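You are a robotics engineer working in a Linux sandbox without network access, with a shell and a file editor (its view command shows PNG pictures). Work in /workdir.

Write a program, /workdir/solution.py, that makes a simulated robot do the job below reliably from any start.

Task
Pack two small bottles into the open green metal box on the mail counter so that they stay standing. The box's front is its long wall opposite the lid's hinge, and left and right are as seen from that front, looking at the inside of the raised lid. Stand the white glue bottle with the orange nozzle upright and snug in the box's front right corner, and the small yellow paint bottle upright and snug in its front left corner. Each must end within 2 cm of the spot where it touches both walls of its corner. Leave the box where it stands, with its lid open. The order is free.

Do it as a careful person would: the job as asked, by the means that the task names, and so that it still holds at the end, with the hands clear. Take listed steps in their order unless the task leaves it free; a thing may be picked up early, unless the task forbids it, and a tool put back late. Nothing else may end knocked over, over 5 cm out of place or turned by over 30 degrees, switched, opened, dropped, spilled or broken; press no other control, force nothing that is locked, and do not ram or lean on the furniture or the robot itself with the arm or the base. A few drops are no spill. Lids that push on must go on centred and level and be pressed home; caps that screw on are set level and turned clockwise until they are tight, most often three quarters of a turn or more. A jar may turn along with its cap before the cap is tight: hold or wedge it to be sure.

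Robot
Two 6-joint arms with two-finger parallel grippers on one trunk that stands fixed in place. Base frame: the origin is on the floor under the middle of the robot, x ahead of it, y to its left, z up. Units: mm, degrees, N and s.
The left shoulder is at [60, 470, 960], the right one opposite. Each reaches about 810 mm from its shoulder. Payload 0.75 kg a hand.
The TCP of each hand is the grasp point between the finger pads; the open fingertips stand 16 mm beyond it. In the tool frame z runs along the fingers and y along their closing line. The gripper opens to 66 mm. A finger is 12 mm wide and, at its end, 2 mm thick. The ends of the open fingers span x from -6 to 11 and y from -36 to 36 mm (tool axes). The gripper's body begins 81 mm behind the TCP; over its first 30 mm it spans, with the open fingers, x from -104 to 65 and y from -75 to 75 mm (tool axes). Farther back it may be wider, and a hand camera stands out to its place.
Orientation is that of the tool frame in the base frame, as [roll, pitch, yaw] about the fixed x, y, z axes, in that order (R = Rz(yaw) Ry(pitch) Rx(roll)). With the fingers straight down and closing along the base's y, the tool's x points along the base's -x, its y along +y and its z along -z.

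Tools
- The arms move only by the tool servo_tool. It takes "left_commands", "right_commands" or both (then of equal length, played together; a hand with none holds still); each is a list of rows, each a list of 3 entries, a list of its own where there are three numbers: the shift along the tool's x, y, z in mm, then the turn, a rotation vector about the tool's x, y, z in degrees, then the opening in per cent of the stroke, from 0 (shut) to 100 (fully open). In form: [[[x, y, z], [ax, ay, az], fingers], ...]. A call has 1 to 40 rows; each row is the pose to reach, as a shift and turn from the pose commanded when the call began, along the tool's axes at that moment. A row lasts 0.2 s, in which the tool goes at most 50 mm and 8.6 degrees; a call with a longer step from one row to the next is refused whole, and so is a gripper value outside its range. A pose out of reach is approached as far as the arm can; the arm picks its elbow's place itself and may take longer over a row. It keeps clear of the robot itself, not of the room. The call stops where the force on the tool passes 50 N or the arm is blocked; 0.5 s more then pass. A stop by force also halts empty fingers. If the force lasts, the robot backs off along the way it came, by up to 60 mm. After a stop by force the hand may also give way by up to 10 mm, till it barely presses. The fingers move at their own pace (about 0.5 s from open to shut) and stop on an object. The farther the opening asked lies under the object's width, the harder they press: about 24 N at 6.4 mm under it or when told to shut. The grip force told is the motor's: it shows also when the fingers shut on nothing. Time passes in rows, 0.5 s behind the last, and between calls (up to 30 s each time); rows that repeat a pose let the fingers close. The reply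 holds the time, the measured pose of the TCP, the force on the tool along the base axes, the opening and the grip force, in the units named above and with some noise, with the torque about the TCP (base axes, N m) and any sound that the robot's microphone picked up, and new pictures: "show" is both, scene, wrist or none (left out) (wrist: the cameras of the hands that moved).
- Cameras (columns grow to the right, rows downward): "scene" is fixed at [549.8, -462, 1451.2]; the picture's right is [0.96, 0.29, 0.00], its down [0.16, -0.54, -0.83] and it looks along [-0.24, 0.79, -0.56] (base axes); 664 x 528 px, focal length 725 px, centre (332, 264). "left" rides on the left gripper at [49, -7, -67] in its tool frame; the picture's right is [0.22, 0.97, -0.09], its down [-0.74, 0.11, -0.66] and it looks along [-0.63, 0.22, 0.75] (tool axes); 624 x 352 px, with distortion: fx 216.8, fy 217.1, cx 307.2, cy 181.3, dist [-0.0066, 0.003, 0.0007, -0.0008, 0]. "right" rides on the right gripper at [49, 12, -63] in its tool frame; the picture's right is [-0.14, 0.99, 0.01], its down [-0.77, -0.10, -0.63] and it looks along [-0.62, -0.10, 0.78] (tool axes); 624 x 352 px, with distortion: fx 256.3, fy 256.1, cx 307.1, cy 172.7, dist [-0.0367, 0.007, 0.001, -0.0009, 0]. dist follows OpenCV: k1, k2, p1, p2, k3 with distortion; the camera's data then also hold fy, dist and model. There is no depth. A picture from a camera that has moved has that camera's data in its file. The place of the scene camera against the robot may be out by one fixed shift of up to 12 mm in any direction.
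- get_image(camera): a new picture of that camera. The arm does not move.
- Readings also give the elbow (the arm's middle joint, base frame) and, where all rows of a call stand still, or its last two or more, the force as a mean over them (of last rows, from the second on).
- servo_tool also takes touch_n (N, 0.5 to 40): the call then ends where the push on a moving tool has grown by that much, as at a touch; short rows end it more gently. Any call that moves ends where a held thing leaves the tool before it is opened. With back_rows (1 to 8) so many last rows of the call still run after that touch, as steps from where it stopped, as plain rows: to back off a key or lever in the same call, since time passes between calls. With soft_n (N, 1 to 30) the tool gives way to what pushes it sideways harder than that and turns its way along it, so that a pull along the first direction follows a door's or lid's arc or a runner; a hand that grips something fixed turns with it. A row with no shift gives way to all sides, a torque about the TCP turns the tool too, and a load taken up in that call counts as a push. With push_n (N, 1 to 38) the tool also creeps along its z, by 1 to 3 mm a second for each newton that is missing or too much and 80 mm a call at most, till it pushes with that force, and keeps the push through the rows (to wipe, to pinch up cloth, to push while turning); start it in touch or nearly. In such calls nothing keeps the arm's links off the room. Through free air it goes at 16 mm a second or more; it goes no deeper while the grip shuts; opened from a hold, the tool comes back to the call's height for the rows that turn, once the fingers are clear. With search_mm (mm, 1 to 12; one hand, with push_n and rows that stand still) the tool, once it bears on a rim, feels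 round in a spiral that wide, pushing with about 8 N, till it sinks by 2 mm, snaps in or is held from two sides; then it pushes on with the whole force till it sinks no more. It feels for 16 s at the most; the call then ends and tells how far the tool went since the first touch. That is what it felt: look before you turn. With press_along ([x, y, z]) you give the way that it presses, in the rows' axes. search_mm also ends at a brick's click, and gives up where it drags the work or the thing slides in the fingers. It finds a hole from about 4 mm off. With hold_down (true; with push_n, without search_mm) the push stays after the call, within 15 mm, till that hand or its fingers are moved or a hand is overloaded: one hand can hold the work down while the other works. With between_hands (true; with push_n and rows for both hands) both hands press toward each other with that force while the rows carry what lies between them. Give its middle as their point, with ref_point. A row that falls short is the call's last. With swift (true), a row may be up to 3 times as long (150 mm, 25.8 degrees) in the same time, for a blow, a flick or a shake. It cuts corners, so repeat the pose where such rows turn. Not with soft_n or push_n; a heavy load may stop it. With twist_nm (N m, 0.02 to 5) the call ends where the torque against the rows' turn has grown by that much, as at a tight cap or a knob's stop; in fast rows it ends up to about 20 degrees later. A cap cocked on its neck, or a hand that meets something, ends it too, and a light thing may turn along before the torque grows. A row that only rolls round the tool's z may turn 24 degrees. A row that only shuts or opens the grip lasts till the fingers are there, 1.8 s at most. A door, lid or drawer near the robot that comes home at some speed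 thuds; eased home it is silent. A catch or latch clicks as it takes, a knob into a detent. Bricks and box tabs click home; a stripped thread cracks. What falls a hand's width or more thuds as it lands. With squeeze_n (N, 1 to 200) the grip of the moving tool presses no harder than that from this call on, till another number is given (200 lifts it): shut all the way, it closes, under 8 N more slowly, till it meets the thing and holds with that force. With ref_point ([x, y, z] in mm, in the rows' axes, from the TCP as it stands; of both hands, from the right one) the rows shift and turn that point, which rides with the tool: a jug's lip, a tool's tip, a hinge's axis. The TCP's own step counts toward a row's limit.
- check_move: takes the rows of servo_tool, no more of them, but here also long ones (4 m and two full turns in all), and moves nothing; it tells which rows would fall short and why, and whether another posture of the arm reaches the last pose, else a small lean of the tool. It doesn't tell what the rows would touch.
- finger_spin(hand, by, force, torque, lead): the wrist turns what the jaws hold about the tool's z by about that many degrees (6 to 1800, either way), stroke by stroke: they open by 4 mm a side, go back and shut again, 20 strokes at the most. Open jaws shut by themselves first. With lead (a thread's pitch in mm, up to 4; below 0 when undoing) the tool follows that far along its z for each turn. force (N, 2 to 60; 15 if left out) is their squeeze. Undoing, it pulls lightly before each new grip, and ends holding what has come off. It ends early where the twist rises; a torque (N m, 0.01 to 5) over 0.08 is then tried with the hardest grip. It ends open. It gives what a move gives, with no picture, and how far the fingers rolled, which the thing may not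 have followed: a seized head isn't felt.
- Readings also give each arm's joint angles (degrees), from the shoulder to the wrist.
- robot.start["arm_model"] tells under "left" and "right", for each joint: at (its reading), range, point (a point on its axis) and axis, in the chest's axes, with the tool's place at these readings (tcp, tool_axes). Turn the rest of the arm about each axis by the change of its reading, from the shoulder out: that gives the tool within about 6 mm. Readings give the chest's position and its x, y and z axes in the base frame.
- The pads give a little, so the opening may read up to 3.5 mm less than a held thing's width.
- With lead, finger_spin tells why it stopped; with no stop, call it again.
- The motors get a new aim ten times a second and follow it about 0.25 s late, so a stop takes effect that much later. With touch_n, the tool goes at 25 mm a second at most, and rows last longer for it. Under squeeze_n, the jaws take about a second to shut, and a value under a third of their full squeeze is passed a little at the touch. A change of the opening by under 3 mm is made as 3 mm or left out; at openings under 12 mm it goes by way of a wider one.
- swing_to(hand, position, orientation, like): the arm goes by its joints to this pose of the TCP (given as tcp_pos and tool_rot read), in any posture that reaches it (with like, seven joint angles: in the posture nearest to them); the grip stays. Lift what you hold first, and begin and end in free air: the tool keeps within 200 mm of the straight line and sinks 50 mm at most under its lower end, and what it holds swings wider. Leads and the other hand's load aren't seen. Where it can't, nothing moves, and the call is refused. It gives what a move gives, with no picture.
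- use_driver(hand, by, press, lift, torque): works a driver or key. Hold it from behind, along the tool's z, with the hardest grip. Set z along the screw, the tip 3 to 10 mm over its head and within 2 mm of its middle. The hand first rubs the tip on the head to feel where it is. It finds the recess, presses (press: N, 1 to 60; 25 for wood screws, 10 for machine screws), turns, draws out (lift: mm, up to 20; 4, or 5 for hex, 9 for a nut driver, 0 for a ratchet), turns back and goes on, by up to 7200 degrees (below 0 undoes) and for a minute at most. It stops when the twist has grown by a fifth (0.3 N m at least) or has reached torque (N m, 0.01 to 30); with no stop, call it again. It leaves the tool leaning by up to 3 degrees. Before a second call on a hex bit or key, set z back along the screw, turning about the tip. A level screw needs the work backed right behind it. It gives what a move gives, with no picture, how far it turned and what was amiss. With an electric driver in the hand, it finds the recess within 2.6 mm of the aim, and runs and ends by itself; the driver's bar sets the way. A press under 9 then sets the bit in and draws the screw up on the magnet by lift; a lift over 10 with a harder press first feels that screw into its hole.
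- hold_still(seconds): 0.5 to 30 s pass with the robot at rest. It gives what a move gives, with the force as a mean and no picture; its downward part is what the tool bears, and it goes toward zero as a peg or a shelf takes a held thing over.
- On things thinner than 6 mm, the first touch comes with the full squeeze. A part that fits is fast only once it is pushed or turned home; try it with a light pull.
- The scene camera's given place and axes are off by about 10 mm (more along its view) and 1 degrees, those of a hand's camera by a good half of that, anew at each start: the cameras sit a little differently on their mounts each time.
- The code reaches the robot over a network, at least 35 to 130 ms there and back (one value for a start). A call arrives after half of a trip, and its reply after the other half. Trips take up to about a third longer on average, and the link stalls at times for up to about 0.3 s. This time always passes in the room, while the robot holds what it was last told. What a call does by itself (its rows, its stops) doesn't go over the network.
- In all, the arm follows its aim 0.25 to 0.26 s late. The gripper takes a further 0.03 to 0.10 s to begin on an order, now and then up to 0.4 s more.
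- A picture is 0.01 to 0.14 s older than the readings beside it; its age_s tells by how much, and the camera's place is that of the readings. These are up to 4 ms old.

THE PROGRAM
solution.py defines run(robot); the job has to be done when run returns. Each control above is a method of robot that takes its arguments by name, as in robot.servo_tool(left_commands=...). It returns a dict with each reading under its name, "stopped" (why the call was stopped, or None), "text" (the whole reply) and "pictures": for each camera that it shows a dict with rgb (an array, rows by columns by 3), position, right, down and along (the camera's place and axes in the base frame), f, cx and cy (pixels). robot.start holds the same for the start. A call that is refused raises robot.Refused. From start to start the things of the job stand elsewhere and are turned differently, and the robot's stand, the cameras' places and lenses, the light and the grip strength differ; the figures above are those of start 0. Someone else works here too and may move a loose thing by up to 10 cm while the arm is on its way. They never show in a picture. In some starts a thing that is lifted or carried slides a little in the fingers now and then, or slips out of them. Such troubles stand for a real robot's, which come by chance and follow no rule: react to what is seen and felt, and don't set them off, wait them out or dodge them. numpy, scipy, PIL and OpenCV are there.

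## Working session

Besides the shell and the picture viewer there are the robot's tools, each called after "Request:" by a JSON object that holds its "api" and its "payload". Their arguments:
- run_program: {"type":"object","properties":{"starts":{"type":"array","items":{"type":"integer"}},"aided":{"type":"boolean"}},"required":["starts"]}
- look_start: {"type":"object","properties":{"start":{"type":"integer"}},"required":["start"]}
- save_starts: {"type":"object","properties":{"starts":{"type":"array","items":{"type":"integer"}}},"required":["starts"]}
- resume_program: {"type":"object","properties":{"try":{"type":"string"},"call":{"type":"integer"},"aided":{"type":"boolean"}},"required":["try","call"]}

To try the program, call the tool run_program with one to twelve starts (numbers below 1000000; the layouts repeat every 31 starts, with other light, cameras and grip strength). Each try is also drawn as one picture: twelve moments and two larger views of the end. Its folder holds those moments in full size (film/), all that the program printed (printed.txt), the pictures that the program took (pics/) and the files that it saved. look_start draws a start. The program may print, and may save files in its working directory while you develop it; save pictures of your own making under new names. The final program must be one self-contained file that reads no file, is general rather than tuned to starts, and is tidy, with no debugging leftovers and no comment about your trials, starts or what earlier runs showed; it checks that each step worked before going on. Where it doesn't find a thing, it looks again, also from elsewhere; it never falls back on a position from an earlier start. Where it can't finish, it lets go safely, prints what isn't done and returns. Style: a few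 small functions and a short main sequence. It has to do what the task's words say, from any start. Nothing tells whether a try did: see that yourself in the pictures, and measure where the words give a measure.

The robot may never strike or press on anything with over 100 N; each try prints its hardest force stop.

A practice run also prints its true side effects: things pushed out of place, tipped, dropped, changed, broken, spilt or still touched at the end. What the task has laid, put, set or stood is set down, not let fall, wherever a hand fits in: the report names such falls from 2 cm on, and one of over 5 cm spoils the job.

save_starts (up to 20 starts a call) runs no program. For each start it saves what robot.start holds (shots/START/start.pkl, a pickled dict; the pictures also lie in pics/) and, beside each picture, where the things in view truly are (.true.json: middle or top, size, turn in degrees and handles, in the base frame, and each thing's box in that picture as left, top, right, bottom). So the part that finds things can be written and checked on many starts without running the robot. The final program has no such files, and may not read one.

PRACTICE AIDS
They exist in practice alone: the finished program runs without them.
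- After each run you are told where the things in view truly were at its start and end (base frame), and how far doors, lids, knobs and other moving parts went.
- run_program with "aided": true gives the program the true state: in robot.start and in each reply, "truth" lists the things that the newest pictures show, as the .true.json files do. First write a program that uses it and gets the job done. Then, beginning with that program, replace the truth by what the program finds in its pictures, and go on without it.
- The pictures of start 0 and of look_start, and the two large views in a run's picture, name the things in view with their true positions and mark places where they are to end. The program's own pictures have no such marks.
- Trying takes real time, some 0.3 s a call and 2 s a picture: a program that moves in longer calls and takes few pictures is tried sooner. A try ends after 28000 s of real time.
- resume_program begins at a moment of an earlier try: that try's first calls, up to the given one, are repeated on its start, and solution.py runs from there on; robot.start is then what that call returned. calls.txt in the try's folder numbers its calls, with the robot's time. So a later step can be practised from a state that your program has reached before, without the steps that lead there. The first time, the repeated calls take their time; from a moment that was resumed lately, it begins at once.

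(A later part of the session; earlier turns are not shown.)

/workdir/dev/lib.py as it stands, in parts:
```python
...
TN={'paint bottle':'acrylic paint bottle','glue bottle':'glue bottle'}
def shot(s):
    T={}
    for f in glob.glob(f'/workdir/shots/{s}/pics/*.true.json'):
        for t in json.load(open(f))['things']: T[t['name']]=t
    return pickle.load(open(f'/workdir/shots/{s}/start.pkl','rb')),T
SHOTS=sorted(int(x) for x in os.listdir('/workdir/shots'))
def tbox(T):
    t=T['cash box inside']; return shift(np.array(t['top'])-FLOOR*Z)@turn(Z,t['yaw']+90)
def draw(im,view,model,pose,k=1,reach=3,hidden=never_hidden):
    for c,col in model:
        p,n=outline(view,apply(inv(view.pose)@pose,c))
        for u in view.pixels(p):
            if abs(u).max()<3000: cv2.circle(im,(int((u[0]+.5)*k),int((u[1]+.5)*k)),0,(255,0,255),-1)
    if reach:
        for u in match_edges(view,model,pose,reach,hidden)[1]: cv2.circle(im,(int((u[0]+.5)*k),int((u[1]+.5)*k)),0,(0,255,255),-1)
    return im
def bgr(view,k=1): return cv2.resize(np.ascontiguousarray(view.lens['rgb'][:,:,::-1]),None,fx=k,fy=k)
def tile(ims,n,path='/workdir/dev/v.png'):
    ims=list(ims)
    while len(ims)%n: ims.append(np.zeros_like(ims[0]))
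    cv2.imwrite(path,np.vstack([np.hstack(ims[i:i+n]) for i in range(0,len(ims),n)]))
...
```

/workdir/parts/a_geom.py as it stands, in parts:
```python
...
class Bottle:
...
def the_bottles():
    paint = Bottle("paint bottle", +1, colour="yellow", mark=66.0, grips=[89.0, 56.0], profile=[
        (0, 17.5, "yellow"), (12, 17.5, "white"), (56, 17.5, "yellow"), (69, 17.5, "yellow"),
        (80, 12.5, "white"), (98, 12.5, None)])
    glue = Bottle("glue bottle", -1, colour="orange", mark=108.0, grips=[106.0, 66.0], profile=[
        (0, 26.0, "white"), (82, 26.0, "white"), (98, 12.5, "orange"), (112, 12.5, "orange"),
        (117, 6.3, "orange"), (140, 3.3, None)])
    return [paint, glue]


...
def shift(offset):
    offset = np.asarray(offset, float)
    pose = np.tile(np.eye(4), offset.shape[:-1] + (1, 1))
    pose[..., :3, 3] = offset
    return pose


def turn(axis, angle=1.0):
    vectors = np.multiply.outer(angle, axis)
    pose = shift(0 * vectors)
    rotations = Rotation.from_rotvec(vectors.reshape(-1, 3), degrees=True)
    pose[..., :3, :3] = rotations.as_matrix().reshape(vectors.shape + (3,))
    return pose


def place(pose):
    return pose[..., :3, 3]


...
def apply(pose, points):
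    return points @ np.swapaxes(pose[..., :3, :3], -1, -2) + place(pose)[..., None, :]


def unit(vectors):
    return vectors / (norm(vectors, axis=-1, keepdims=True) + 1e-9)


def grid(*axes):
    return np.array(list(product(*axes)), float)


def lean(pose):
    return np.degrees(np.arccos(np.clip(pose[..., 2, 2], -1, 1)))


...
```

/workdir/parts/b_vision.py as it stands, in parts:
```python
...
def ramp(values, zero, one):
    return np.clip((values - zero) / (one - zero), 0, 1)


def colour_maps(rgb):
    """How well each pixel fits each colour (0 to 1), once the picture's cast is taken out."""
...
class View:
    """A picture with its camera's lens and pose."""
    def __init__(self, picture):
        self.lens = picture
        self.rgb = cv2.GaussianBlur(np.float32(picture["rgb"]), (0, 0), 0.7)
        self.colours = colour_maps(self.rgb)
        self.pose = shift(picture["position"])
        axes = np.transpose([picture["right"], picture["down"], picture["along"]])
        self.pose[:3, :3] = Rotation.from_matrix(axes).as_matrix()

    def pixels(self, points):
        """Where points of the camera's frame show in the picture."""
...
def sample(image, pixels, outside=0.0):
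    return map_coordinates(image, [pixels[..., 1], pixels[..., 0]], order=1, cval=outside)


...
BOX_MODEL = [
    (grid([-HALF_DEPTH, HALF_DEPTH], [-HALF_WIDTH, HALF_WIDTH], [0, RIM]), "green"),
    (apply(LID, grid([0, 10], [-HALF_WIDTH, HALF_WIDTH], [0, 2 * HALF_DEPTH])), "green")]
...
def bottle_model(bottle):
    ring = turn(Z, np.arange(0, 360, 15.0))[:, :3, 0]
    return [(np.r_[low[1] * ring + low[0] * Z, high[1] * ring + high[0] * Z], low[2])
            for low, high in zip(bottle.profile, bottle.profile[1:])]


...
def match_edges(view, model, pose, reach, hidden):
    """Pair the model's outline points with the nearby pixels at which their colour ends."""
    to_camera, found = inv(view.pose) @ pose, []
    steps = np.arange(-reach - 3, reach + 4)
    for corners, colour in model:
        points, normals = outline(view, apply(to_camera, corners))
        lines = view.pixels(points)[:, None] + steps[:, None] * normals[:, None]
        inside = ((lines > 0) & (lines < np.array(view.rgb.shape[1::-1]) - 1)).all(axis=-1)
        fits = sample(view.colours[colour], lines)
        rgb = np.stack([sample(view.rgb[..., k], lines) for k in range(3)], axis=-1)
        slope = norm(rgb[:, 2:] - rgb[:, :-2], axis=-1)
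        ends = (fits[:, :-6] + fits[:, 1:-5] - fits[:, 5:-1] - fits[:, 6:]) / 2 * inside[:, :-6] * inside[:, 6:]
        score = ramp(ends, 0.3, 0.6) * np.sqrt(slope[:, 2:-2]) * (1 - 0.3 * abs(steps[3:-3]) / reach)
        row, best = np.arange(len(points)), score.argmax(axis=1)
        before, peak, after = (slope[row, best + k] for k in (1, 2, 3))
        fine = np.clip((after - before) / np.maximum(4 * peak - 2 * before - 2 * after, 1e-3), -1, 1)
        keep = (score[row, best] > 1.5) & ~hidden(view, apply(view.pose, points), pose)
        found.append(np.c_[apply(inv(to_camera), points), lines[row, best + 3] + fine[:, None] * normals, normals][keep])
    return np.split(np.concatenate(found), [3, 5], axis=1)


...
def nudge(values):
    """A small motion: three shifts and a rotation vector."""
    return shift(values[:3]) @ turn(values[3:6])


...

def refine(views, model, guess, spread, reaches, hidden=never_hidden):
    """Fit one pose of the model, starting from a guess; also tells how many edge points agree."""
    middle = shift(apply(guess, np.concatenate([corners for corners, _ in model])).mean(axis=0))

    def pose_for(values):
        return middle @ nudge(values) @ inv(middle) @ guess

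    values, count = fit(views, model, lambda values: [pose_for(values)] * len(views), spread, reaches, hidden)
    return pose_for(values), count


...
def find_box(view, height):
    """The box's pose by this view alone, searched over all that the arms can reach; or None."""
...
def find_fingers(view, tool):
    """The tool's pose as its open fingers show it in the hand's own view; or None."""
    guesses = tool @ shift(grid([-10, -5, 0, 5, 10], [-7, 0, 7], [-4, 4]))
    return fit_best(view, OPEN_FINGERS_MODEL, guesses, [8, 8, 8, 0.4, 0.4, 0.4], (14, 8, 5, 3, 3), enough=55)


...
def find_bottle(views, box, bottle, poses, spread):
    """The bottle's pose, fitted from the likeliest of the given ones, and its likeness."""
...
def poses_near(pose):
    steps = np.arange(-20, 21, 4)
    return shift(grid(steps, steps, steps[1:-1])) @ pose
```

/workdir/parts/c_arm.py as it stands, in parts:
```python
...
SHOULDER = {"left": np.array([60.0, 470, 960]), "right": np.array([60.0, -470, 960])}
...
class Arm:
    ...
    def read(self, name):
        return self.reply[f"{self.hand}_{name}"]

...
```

View /workdir/dev/v.png

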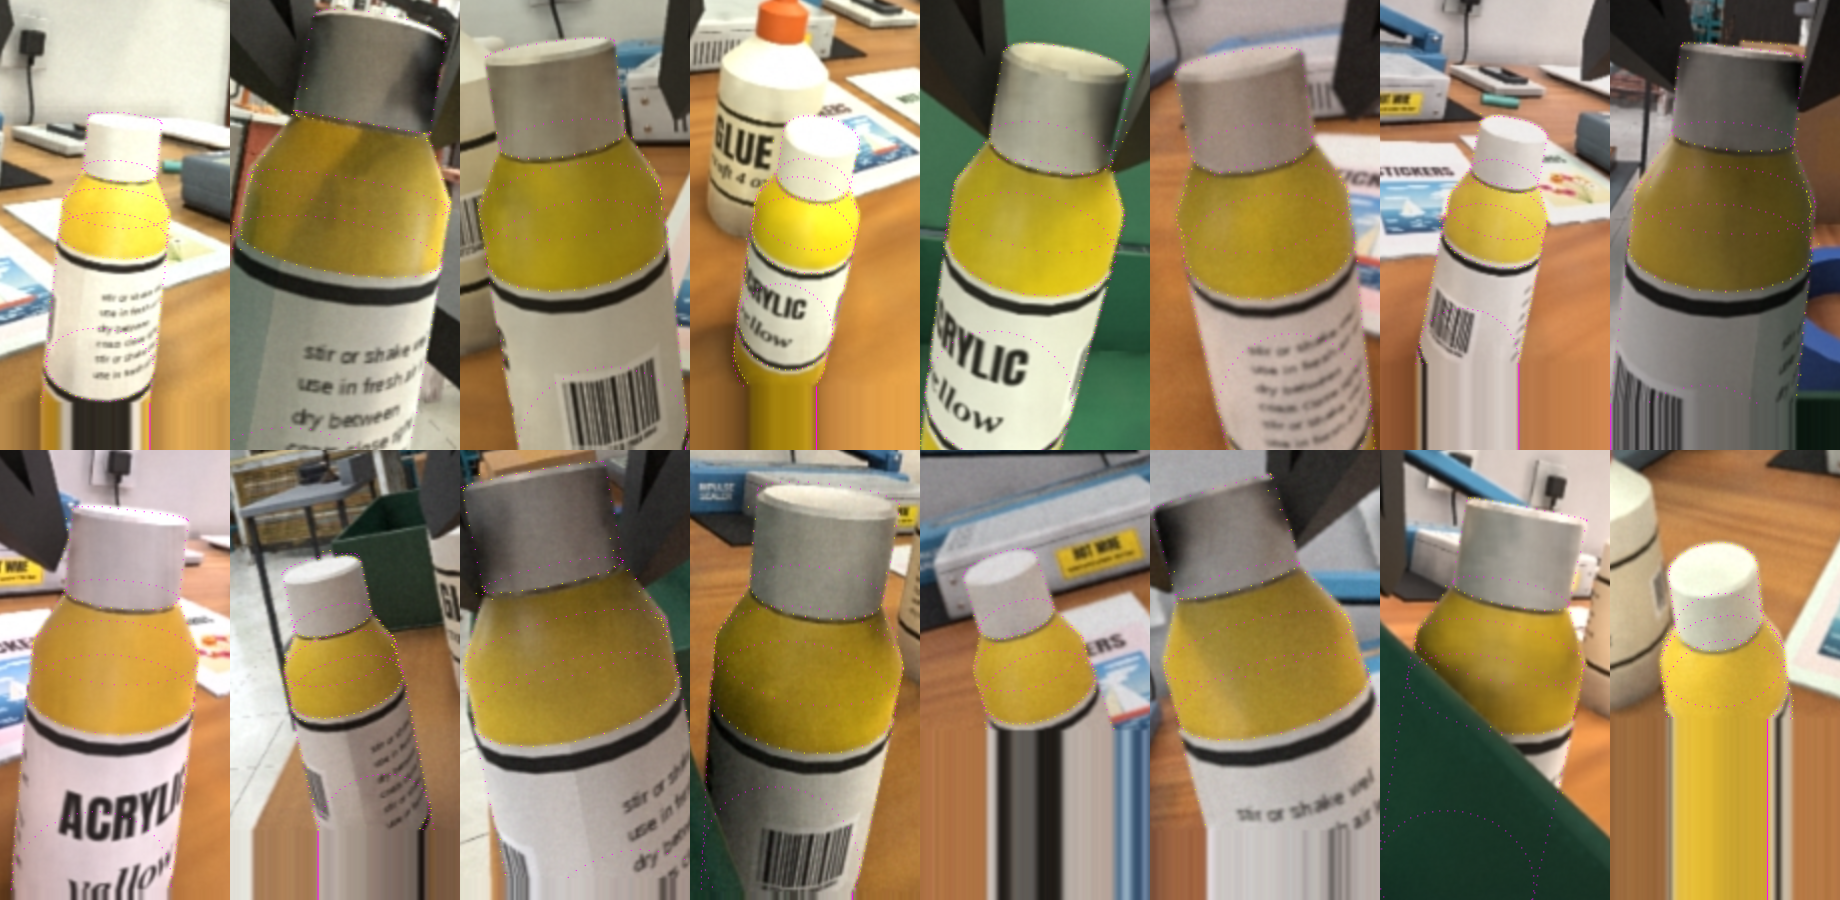

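View /workdir/dev/w.png

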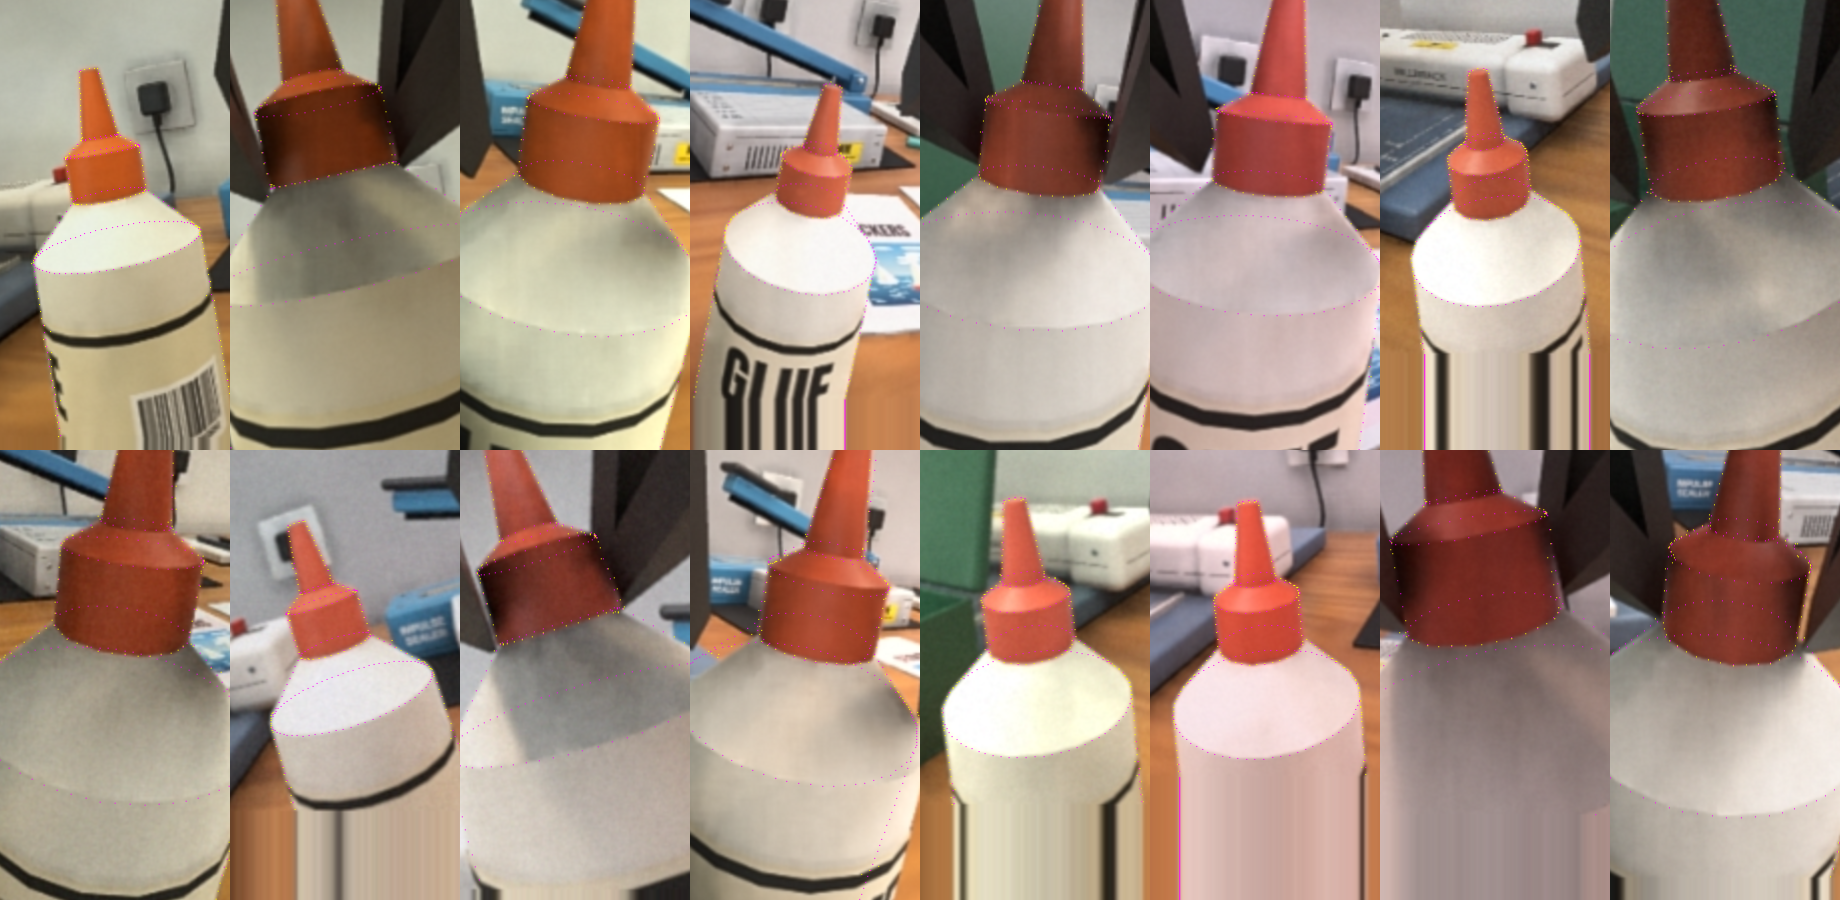

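```bash
cd /workdir && python3 - <<'EOF'
import re
p='parts/a_geom.py'; s=open(p).read()
a=s.index('    paint = Bottle('); b=s.index('    return [paint, glue]')
s=s[:a]+'''    paint = Bottle("paint bottle", +1, colour="yellow", mark=70.0, grips=[89.0, 56.0], profile=[
        (0, 17.5, "yellow"), (17.5, 17.5, "white"), (60.8, 17.5, "yellow"), (69.7, 17.3, "yellow"),
        (81.4, 11.7, "white"), (98, 11.7, None)])
    glue = Bottle("glue bottle", -1, colour="orange", mark=108.0, grips=[107.5, 66.0], profile=[
        (0, 26.0, "white"), (85, 26.0, "white"), (100, 11.7, "orange"), (113.8, 11.7, "orange"),
        (118.3, 5.8, "orange"), (140, 2.9, None)])
'''+s[b:]
open(p,'w').write(s)
p='parts/b_vision.py'; s=open(p).read()
s=s.replace('''def refine(views, model, guess, spread, reaches, hidden=never_hidden):''','''def refine(views, model, guess, spread, reaches, hidden=never_hidden, middle=None):''')
s=s.replace('''    middle = shift(apply(guess, np.concatenate([corners for corners, _ in model])).mean(axis=0))
''','''    if middle is None:
        middle = shift(apply(guess, np.concatenate([corners for corners, _ in model])).mean(axis=0))
''')
open(p,'w').write(s)
EOF
cat >> dev/lib.py <<'EOF'
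def mounts(L):
    M={}
    for h in SHOULDER:
        S=[e for e in L if e['tag']=='survey' and e['hand']==h]
        if S:
            v=View(S[1]['pics'][h]); M[h]=inv(find_fingers(v,S[1]['tool']))@v.pose
    return M
def named(n): return [x for x in the_bottles() if x.name==n][0]
EOF
cat > dev/z.py <<'EOF'
from lib import *
ims=[]
for d in sorted(glob.glob('runs/005*')):
    L=pickle.load(open(d+'/log.pkl','rb')); print(d[9:]); M=mounts(L)
    for e in L:
        h=e['hand']
        if e['tag'] in('over','in','open','post'):
            v=View(e['pics'][h]); v.pose=e['tool']@M[h]; b=named(e['bottle']); B=tbox(e['truth'])
            box,n=refine([v],BOX_MODEL,B,[8,8,8,3,3,3],(30,20,12,8,5,3,3),middle=shift(place(e['tool'])))
            c=np.array(e['truth'][TN[b.name]]['centre']); g=shift(c-b.height/2*Z)
            p,sc=find_bottle([v],box,b,poses_near(g),[10,10,10,5,5,5])
            end='\n' if e['tag']=='post' else ''
            if p is None: print(' NONE',end=end); continue
            q=B@inv(box)@p
            print(' |',b.name[0]+h[0],e['tag'],*(place(q@shift(b.height/2*Z))-c).round().astype(int),f'L{lean(q):.0f}/{e["truth"][TN[b.name]]["tilt"]} n{n}',end=end)
            if d[-2:] in('17','13'): ims.append(draw(draw(bgr(v),v,bottle_model(b),p),v,BOX_MODEL,box)[::-1,::-1])
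tile([i for k,i in enumerate(ims) if k%4!=2][:12],3)
EOF
time python3 dev/z.py
```

```text
start1
 | pl over 0 6 3 L2/1 n42 | pl in -2 -7 -1 L1/1 n69 | pl open 2 1 1 L4/0 n37 | pl post -6 -10 -2 L5/0 n130
start10
 | pr over -3 -1 -1 L1/1 n119 | pr in -2 -1 1 L1/1 n150 | pr open 3 6 -1 L5/0 n142 | pr post 0 0 2 L1/0 n212
 | pl over 2 1 2 L2/1 n127 | pl in -1 1 -1 L3/1 n58 | pl open 0 1 2 L1/0 n76 | pl post 2 4 4 L0/0 n139
 | gr over -2 -2 0 L3/3 n114 | gr in -2 -2 1 L3/3 n126 | gr open 5 9 3 L5/0 n173 | gr post 0 -1 2 L0/0 n160
 | gl over 1 1 -1 L5/0 n71 | gl in 1 -1 2 L3/1 n94 | gl open -4 3 3 L1/0 n61 | gl post -2 0 2 L1/0 n143
start13
 | pr over 0 -1 -2 L1/1 n88 | pr in 0 -1 2 L1/0 n88 | pr open 0 -2 0 L0/0 n92 | pr post 2 0 -5 L2/0 n165
 | pl over 0 14 -4 L2/4 n65 | pl in 1 11 0 L4/3 n75 | gl over -1 -1 -4 L3/5 n43 | gl in -1 -7 -3 L3/4 n51 | gl open 1 -1 1 L0/0 n79 | gl post 11 -12 -4 L2/0 n134
start17
 | pl over -2 1 1 L2/1 n133 | pl in -2 0 1 L1/1 n120 | pl open -1 0 1 L1/0 n145 | pl post 15 0 -1 L2/0 n164
 | gl over 0 1 -2 L1/1 n72 | gl in 0 1 1 L1/1 n72 | gl open -2 3 4 L1/0 n75 | gl post 0 0 2 L0/0 n126
start21
 | pr over 9 12 -4 L5/14 n49 | pr in 4 5 2 L1/8 n164 | pr open 0 -2 1 L1/0 n172 | pr post -1 -3 2 L0/0 n155
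 | pl over 1 1 2 L1/1 n131 | pl in 0 0 2 L1/1 n82 | pl open -2 1 3 L2/0 n62 | pl post 0 0 2 L0/0 n170
 | gr over 1 -19 15 L3/2 n73 | gr in 0 -9 7 L1/2 n126 | gr open -2 -12 7 L1/0 n145 | gr post -5 -2 3 L1/0 n169
 | gl over -3 -1 -3 L1/2 n85 | gl in 0 -1 0 L0/1 n83 | gl open 0 0 0 L0/0 n53 | gl post 1 0 1 L1/0 n125
start25
 | pr over 15 3 1 L6/1 n116 | pr in -4 -2 -2 L2/1 n91 | pr open 1 -2 1 L1/0 n128 | pr post 0 -1 2 L1/0 n158
 | pl over 0 1 2 L2/3 n137 | pl in -3 1 0 L3/4 n97 | pl open -2 10 -1 L1/0 n89 | pl post -2 -1 -1 L0/0 n125
 | gr over 2 -2 2 L1/2 n109 | gr in 2 2 1 L2/4 n98 | gr open 0 -1 0 L1/0 n152 | gr post 0 -1 1 L0/0 n170
 | gl over 0 -1 0 L4/4 n105 | gl in -1 0 0 L3/3 n109 | gl open 0 -1 -1 L1/0 n65 | gl post 1 -2 0 L0/0 n153
start34
 | pr over 0 0 -3 L1/1 n126 | pr in -1 -1 2 L1/1 n107 | pr open 4 -5 4 L2/0 n109 | pr post -16 -6 11 L3/0 n121
 | pl over -1 1 2 L4/4 n130 | pl in 8 -4 1 L9/3 n92 | pl open -4 0 4 L0/0 n131 | pl post 1 3 4 L0/0 n132
start4
 | pr over -1 -3 0 L1/0 n103 NONE NONE NONE
 NONE NONE NONE NONE
 | gr over -3 -3 -2 L3/4 n104 NONE NONE NONE
 NONE NONE NONE NONE
real	0m27.712s
user	0m27.537s
sys	0m0.314s
```

View /workdir/dev/v.png

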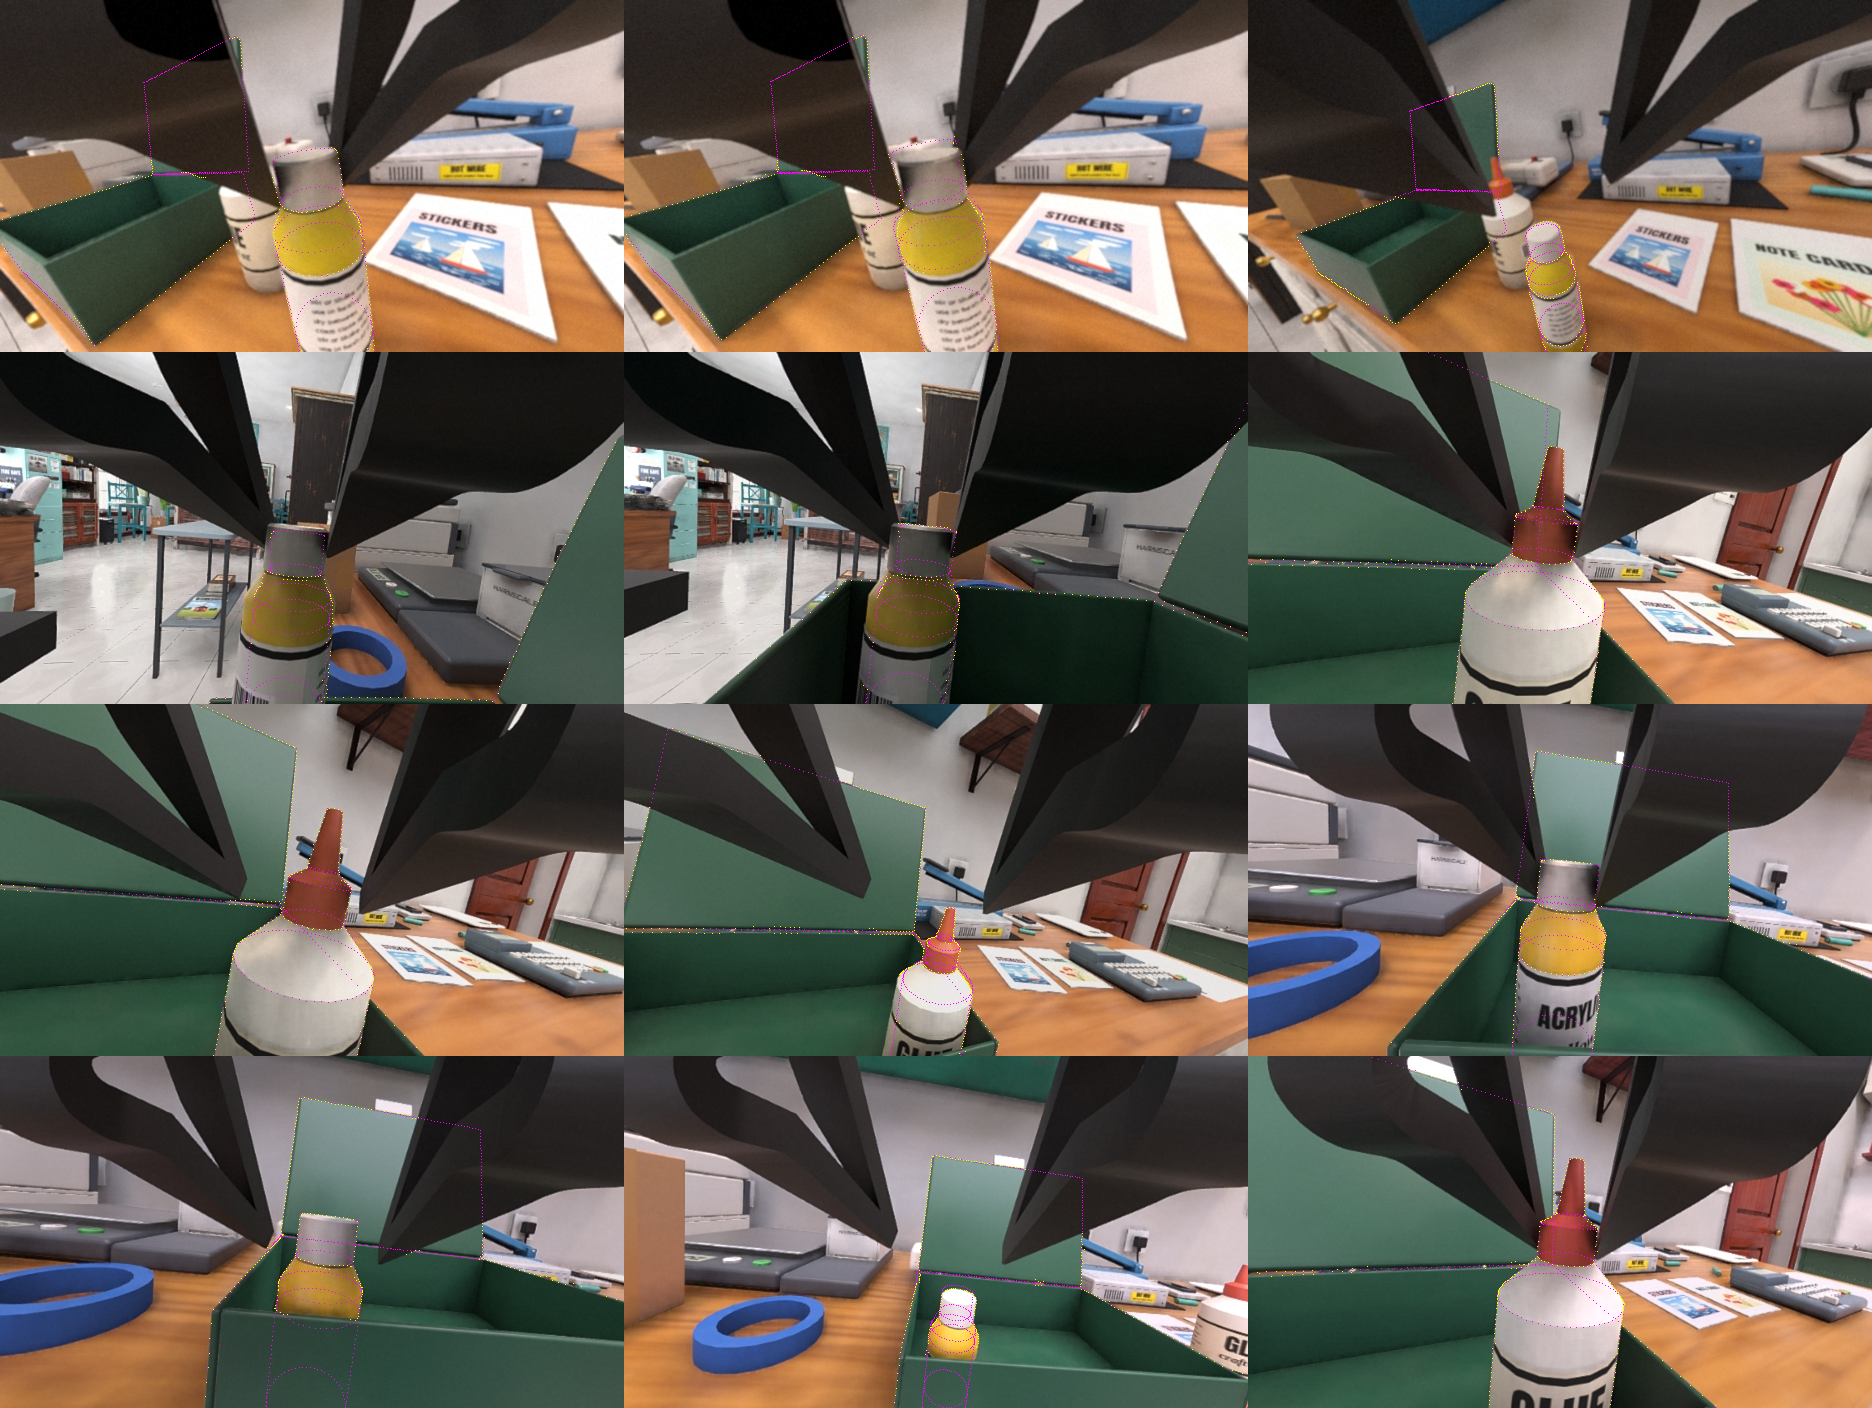

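```bash
cd /workdir && python3 - <<'EOF'
p='parts/b_vision.py'; s=open(p).read()
s=s.replace('''        self.colours = colour_maps(self.rgb)
''','''        self.colours = colour_maps(self.rgb)
        down, right = np.gradient(self.rgb, axis=(0, 1))
        self.edges = (right**2 + down**2).sum(axis=-1)
        self.grain = cv2.GaussianBlur(np.dstack([(right**2 - down**2).sum(axis=-1), 2 * (right * down).sum(axis=-1)]), (0, 0), 1.0)
''')
s=s.replace('''        rgb = np.stack([sample(view.rgb[..., k], lines) for k in range(3)], axis=-1)
        slope = norm(rgb[:, 2:] - rgb[:, :-2], axis=-1)
''','''        slope = 2 * np.sqrt(sample(view.edges, lines[:, 1:-1]))
        grain = unit(np.stack([sample(view.grain[..., k], lines[:, 3:-3]) for k in range(2)], axis=-1))
        facing = grain[..., 0] * (normals[:, :1]**2 - normals[:, 1:]**2) + 2 * grain[..., 1] * normals[:, :1] * normals[:, 1:]
''')
s=s.replace("score = ramp(ends, 0.3, 0.6) *","score = ramp(ends, 0.3, 0.6) * ramp(facing, 0.75, 0.9) *")
open(p,'w').write(s)
EOF
cat > dev/z.py <<'EOF'
from lib import *
ims=[];E=[]
for d in sorted(glob.glob('runs/005*'))[:-1]:
    L=pickle.load(open(d+'/log.pkl','rb')); print(d[9:]); M=mounts(L)
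    for e in L:
        h=e['hand']
        if e['tag'] in('over','in','open','post'):
            v=View(e['pics'][h]); v.pose=e['tool']@M[h]; b=named(e['bottle']); B=tbox(e['truth'])
            mid=shift(place(e['tool']))
            box,n=max((refine([v],BOX_MODEL,mid@turn(a)@inv(mid)@B,[8,8,8,3,3,3],(14,10,7,5,3,3),middle=mid) for a in np.r_[[0*Z],4*np.eye(3),-4*np.eye(3)]),key=lambda r:r[1])
            c=np.array(e['truth'][TN[b.name]]['centre']); g=shift(c-b.height/2*Z)
            p,sc=find_bottle([v],box,b,poses_near(g),[10,10,10,5,5,5])
            end='\n' if e['tag']=='post' else ''
            if p is None: print(' NONE',end=end); continue
            q=B@inv(box)@p; er=place(q@shift(b.height/2*Z))-c; E.append(norm(er))
            print(' |',b.name[0]+h[0],e['tag'],*er.round().astype(int),f'L{lean(q):.0f}/{e["truth"][TN[b.name]]["tilt"]} n{n}',end=end)
            if norm(er)>7: ims.append(draw(draw(bgr(v),v,bottle_model(b),p),v,BOX_MODEL,box)[::-1,::-1])
tile(ims[:12],3); print(np.percentile(E,[50,75,90,100]))
EOF
time python3 dev/z.py
```

```text
start1
 | pl over 0 5 2 L2/1 n39 | pl in 1 2 -1 L2/1 n70 | pl open 0 0 1 L3/0 n53 | pl post -3 -7 -1 L5/0 n141
start10
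 | pr over -1 -1 -1 L1/1 n117 | pr in -2 -1 1 L1/1 n145 | pr open -2 -1 0 L1/0 n142 | pr post -1 -1 0 L1/0 n205
 | pl over 2 1 2 L1/1 n125 | pl in -1 0 0 L3/1 n71 | pl open 0 1 2 L1/0 n75 | pl post 2 4 4 L1/0 n133
 | gr over -2 -2 0 L3/3 n107 | gr in -3 -1 0 L3/3 n136 | gr open -2 -1 0 L0/0 n168 | gr post 0 -1 1 L0/0 n153
 | gl over 1 4 2 L2/0 n78 | gl in 1 -1 3 L5/1 n103 | gl open -3 2 2 L1/0 n63 | gl post -2 0 1 L0/0 n136
start13
 | pr over 4 -4 0 L2/1 n81 | pr in 0 -1 -1 L0/0 n85 | pr open 11 -11 6 L3/0 n139 | pr post 0 -2 -2 L0/0 n161
 | pl over -4 8 0 L4/4 n63 | pl in -1 -1 2 L3/3 n74 | gl over -1 -6 -4 L2/5 n44 | gl in 0 -7 -4 L3/4 n53 | gl open 0 -1 1 L1/0 n81 | gl post 1 -3 1 L2/0 n139
start17
 | pl over -2 1 1 L2/1 n133 | pl in -2 0 0 L2/1 n118 | pl open 0 0 1 L1/0 n141 | pl post 0 0 1 L1/0 n160
 | gl over 0 0 -1 L1/1 n68 | gl in 0 1 2 L1/1 n77 | gl open -3 3 4 L1/0 n80 | gl post -2 1 3 L1/0 n133
start21
 | pr over 10 12 -3 L5/14 n36 | pr in 12 9 2 L6/8 n160 | pr open 2 1 5 L3/0 n178 | pr post -2 -3 2 L0/0 n163
 | pl over 2 1 2 L1/1 n132 | pl in 1 0 2 L2/1 n88 | pl open -1 1 2 L1/0 n85 | pl post 0 1 2 L0/0 n163
 | gr over -2 -5 4 L2/2 n102 | gr in -3 -54 2 L2/2 n128 | gr open -1 -12 8 L2/0 n143 | gr post 0 -1 1 L0/0 n177
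 | gl over -6 -2 -5 L1/2 n89 | gl in -1 1 2 L1/1 n82 | gl open 0 -1 0 L0/0 n62 | gl post 3 -2 -1 L1/0 n135
start25
 | pr over 15 3 0 L7/1 n116 | pr in -2 -2 -2 L2/1 n88 | pr open 1 -1 1 L1/0 n124 | pr post -1 -1 2 L1/0 n152
 | pl over 0 2 1 L2/3 n131 | pl in -3 1 0 L3/4 n95 | pl open -2 11 0 L1/0 n91 | pl post 0 0 -1 L0/0 n121
 | gr over 0 -3 1 L2/2 n105 | gr in -2 -1 1 L5/4 n91 | gr open 0 0 0 L1/0 n143 | gr post -1 -1 1 L0/0 n167
 | gl over 0 -1 0 L5/4 n104 | gl in -1 -1 0 L3/3 n117 | gl open -2 1 0 L1/0 n64 | gl post 2 -3 -1 L1/0 n153
start34
 | pr over 1 -1 -2 L1/1 n119 | pr in -1 -2 1 L0/1 n110 | pr open 0 -10 4 L0/0 n118 | pr post -1 -2 1 L0/0 n168
 | pl over -1 1 3 L4/4 n137 | pl in -2 1 2 L3/3 n98 | pl open -3 0 4 L0/0 n123 | pl post 5 2 3 L2/0 n135
[ 2.8  5.1  9.6 54.5]
real	0m34.382s
user	0m34.320s
sys	0m0.248s
```

View /workdir/dev/v.png

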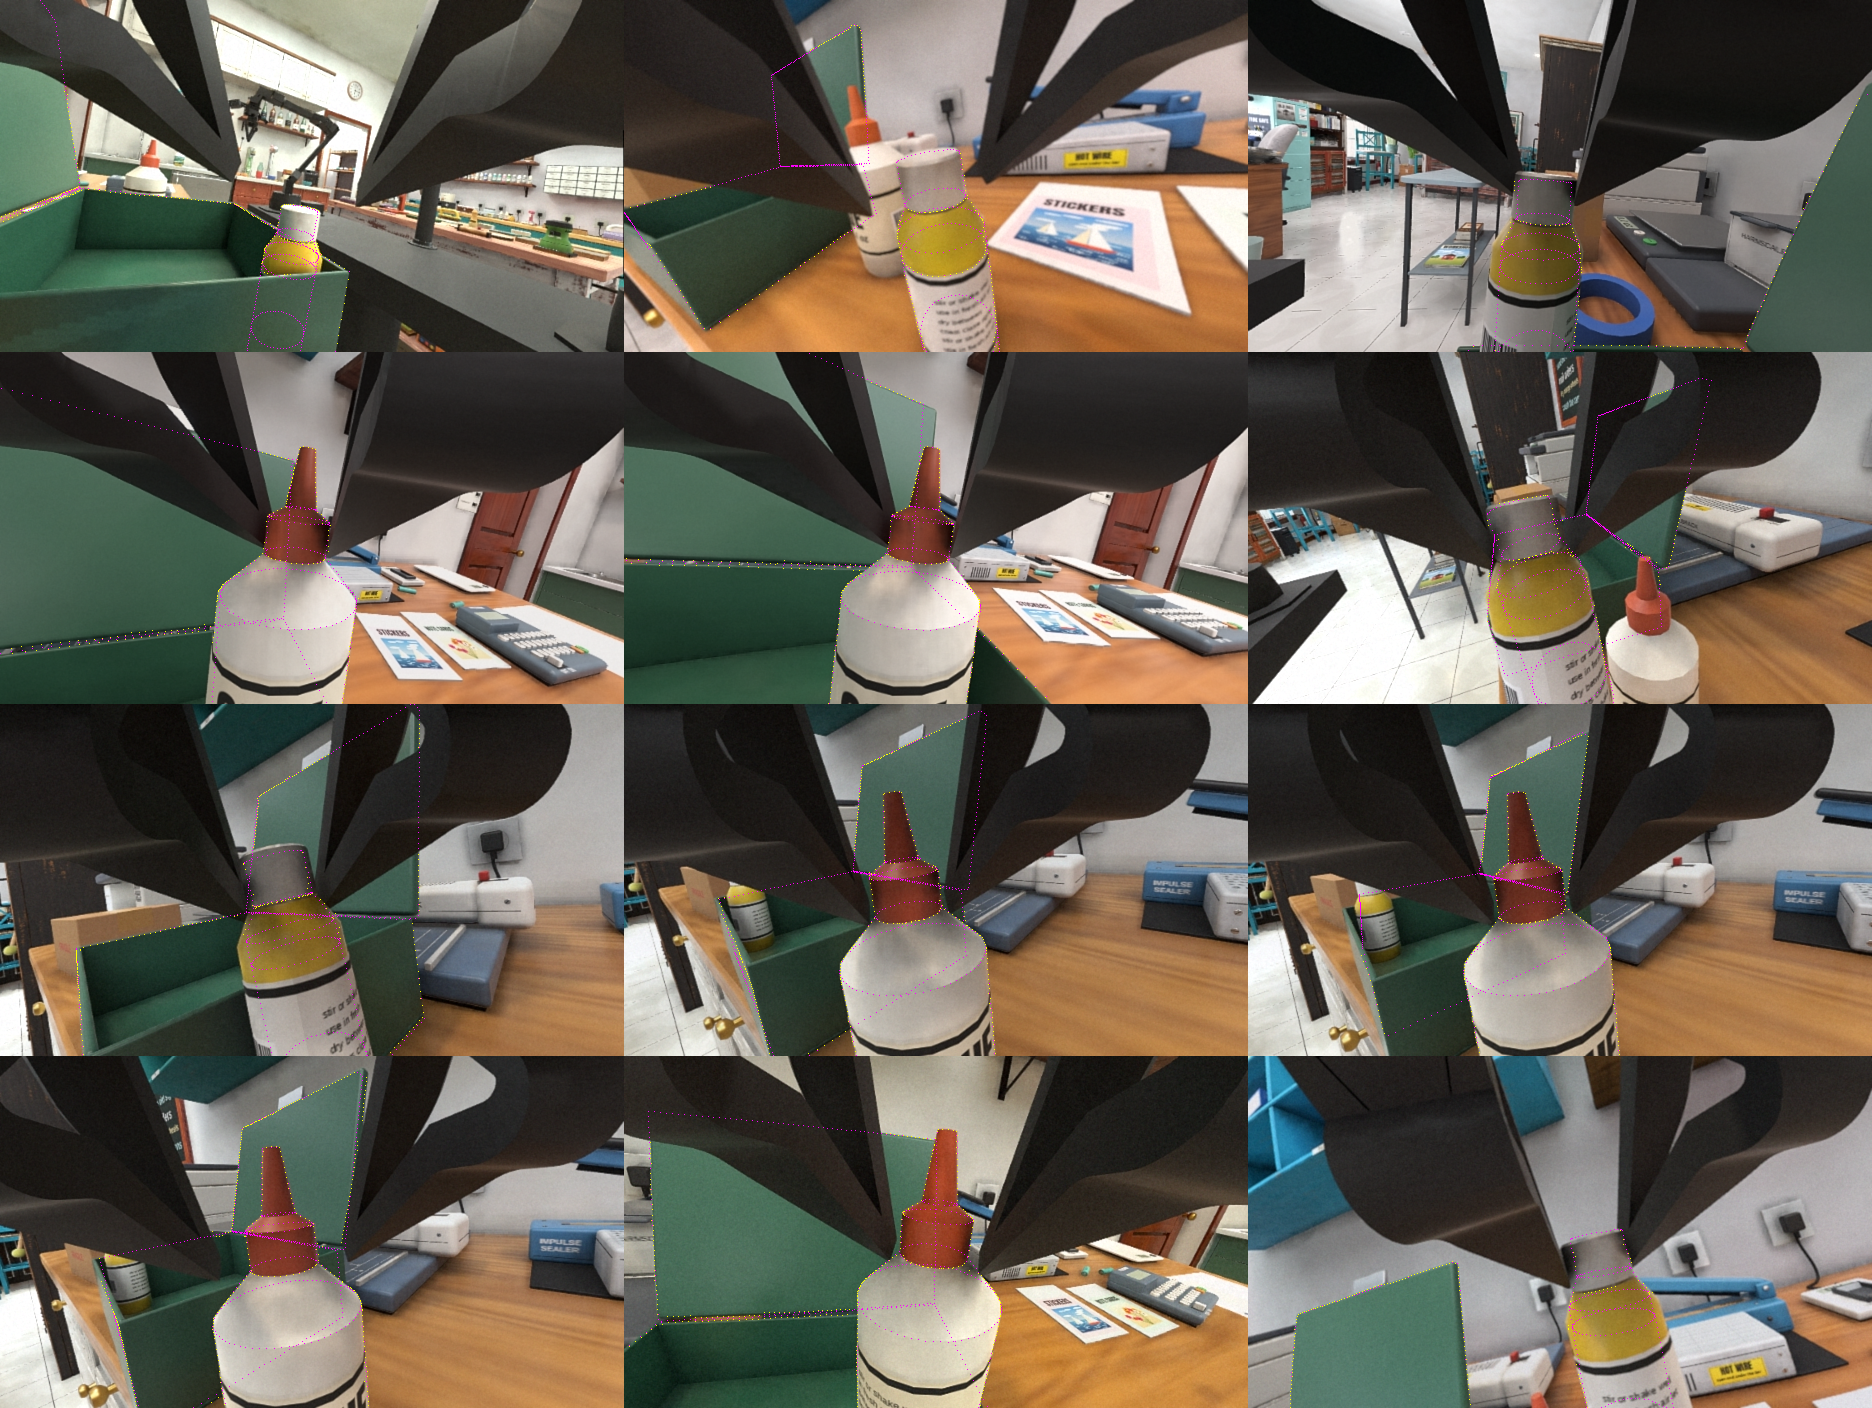

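```bash
cd /workdir && cat > dev/boxfit.py <<'EOF'
from lib import *
V=[];P=[];K=[]
for d in sorted(glob.glob('runs/005*'))[:-1]:
    L=pickle.load(open(d+'/log.pkl','rb')); M=mounts(L)
    for e in L:
        h=e['hand']
        if e['tag'] in('survey','post'):
            v=View(e['pics'][h]); v.pose=e['tool']@M[h]; B=tbox(e['truth']); mid=shift(place(e['tool']))
            v.colours={'green':v.colours['green']}
            box,n=max((refine([v],BOX_MODEL,mid@turn(a)@inv(mid)@B,[8,8,8,3,3,3],(14,10,7,5,3,3),middle=mid) for a in np.r_[[0*Z],4*np.eye(3),-4*np.eye(3)]),key=lambda r:r[1])
            if n>130: V.append(v);P.append(box);K.append(0)
for s in SHOTS:
    d,T=shot(s); v=View(d['pictures']['scene']); v.colours={'green':v.colours['green']}; V.append(v); P.append(find_box(v,860)); K.append(1)
def frames(q):
    hx,hy,z0,rim,lx,lz,th,hw,ln,le=q
    return [shift([0,0,z0])@np.diag([hx,hy,rim-z0,1]), shift([lx,0,lz])@turn(Y,le)@np.diag([th,hw,ln,1])]
U=[grid([-1,1],[-1,1],[0,1]),grid([0,1],[-1,1],[0,1])]
def model(q): return [(apply(f,u),'green') for f,u in zip(frames(q),U)]
for kinds in ((0,),(1,),(0,1)):
  q=np.array([85,120,0,70,86,71,10,120,170,15.])
  for it in range(6):
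    H=np.zeros((10,10)); g=np.zeros(10); cnt=[]
    for k,v in enumerate(V):
        if K[k] not in kinds: continue
        P[k],c=refine([v],model(q),P[k],[10,10,10,5,5,5],(4,3)); cnt.append(c)
        ms=[match_edges(v,[part],P[k],4,never_hidden) for part in model(q)]
        us=[apply(inv(f),m[0]) for f,m in zip(frames(q),ms)]; px=np.concatenate([m[1] for m in ms]); nr=np.concatenate([m[2] for m in ms])
        def res(x):
            pts=np.concatenate([apply(f,u) for f,u in zip(frames(q+x[6:]),us)])
            return ((v.pixels(apply(inv(v.pose)@P[k]@nudge(x[:6]),pts))-px)*nr).sum(1)
        x0=np.zeros(16); r=res(x0); J=np.transpose([(res(x0+1e-3*e)-r)/1e-3 for e in np.eye(16)])
        w=1/(1+(r/1.2)**2)**2; A=(J.T*w)@J; bb=(J.T*w)@r; A[:6,:6]+=np.eye(6)*.01
        S=A[6:,:6]@inv(A[:6,:6]); H+=A[6:,6:]-S@A[:6,6:]; g+=bb[6:]-S@bb[:6]
    pri=np.full(10,1.); pri[1]=1e6; pri[3]=1e6
    q=q-np.linalg.solve(H+np.diag(pri),g)*1.3
    if it in(0,3,5): print(kinds,len(cnt),np.mean(cnt).round(),q)
EOF
time python3 dev/boxfit.py
```

```text
(0,) 54 188.0 [ 85.5 120.    0.2  70.   87.4  72.8   8.9 120.9 171.8  14.9]
(0,) 54 210.0 [ 84.9 120.   -0.1  70.   89.2  72.9   6.6 121.5 172.7  14.9]
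(0,) 54 210.0 [ 84.9 120.   -0.2  70.   89.4  72.9   6.1 121.7 172.8  14.9]
(1,) 40 246.0 [ 84.7 120.    1.4  70.   86.5  73.8   9.9 120.5 168.9  15.1]
(1,) 40 253.0 [ 84.6 120.    1.7  70.   86.9  74.5   9.6 120.5 169.1  15. ]
(1,) 40 252.0 [ 84.6 120.    1.9  70.   86.8  74.6   9.6 120.4 169.   15. ]
(0, 1) 94 208.0 [ 85.  120.    0.7  70.   86.9  73.6   9.8 120.4 170.2  14.9]
(0, 1) 94 228.0 [ 85.  120.    0.5  70.   87.5  74.1   9.3 120.7 171.2  14.8]
(0, 1) 94 228.0 [ 85.  120.    0.5  70.   87.5  74.2   9.3 120.7 171.2  14.8]
real	0m54.442s
user	0m52.706s
sys	0m1.908s
```

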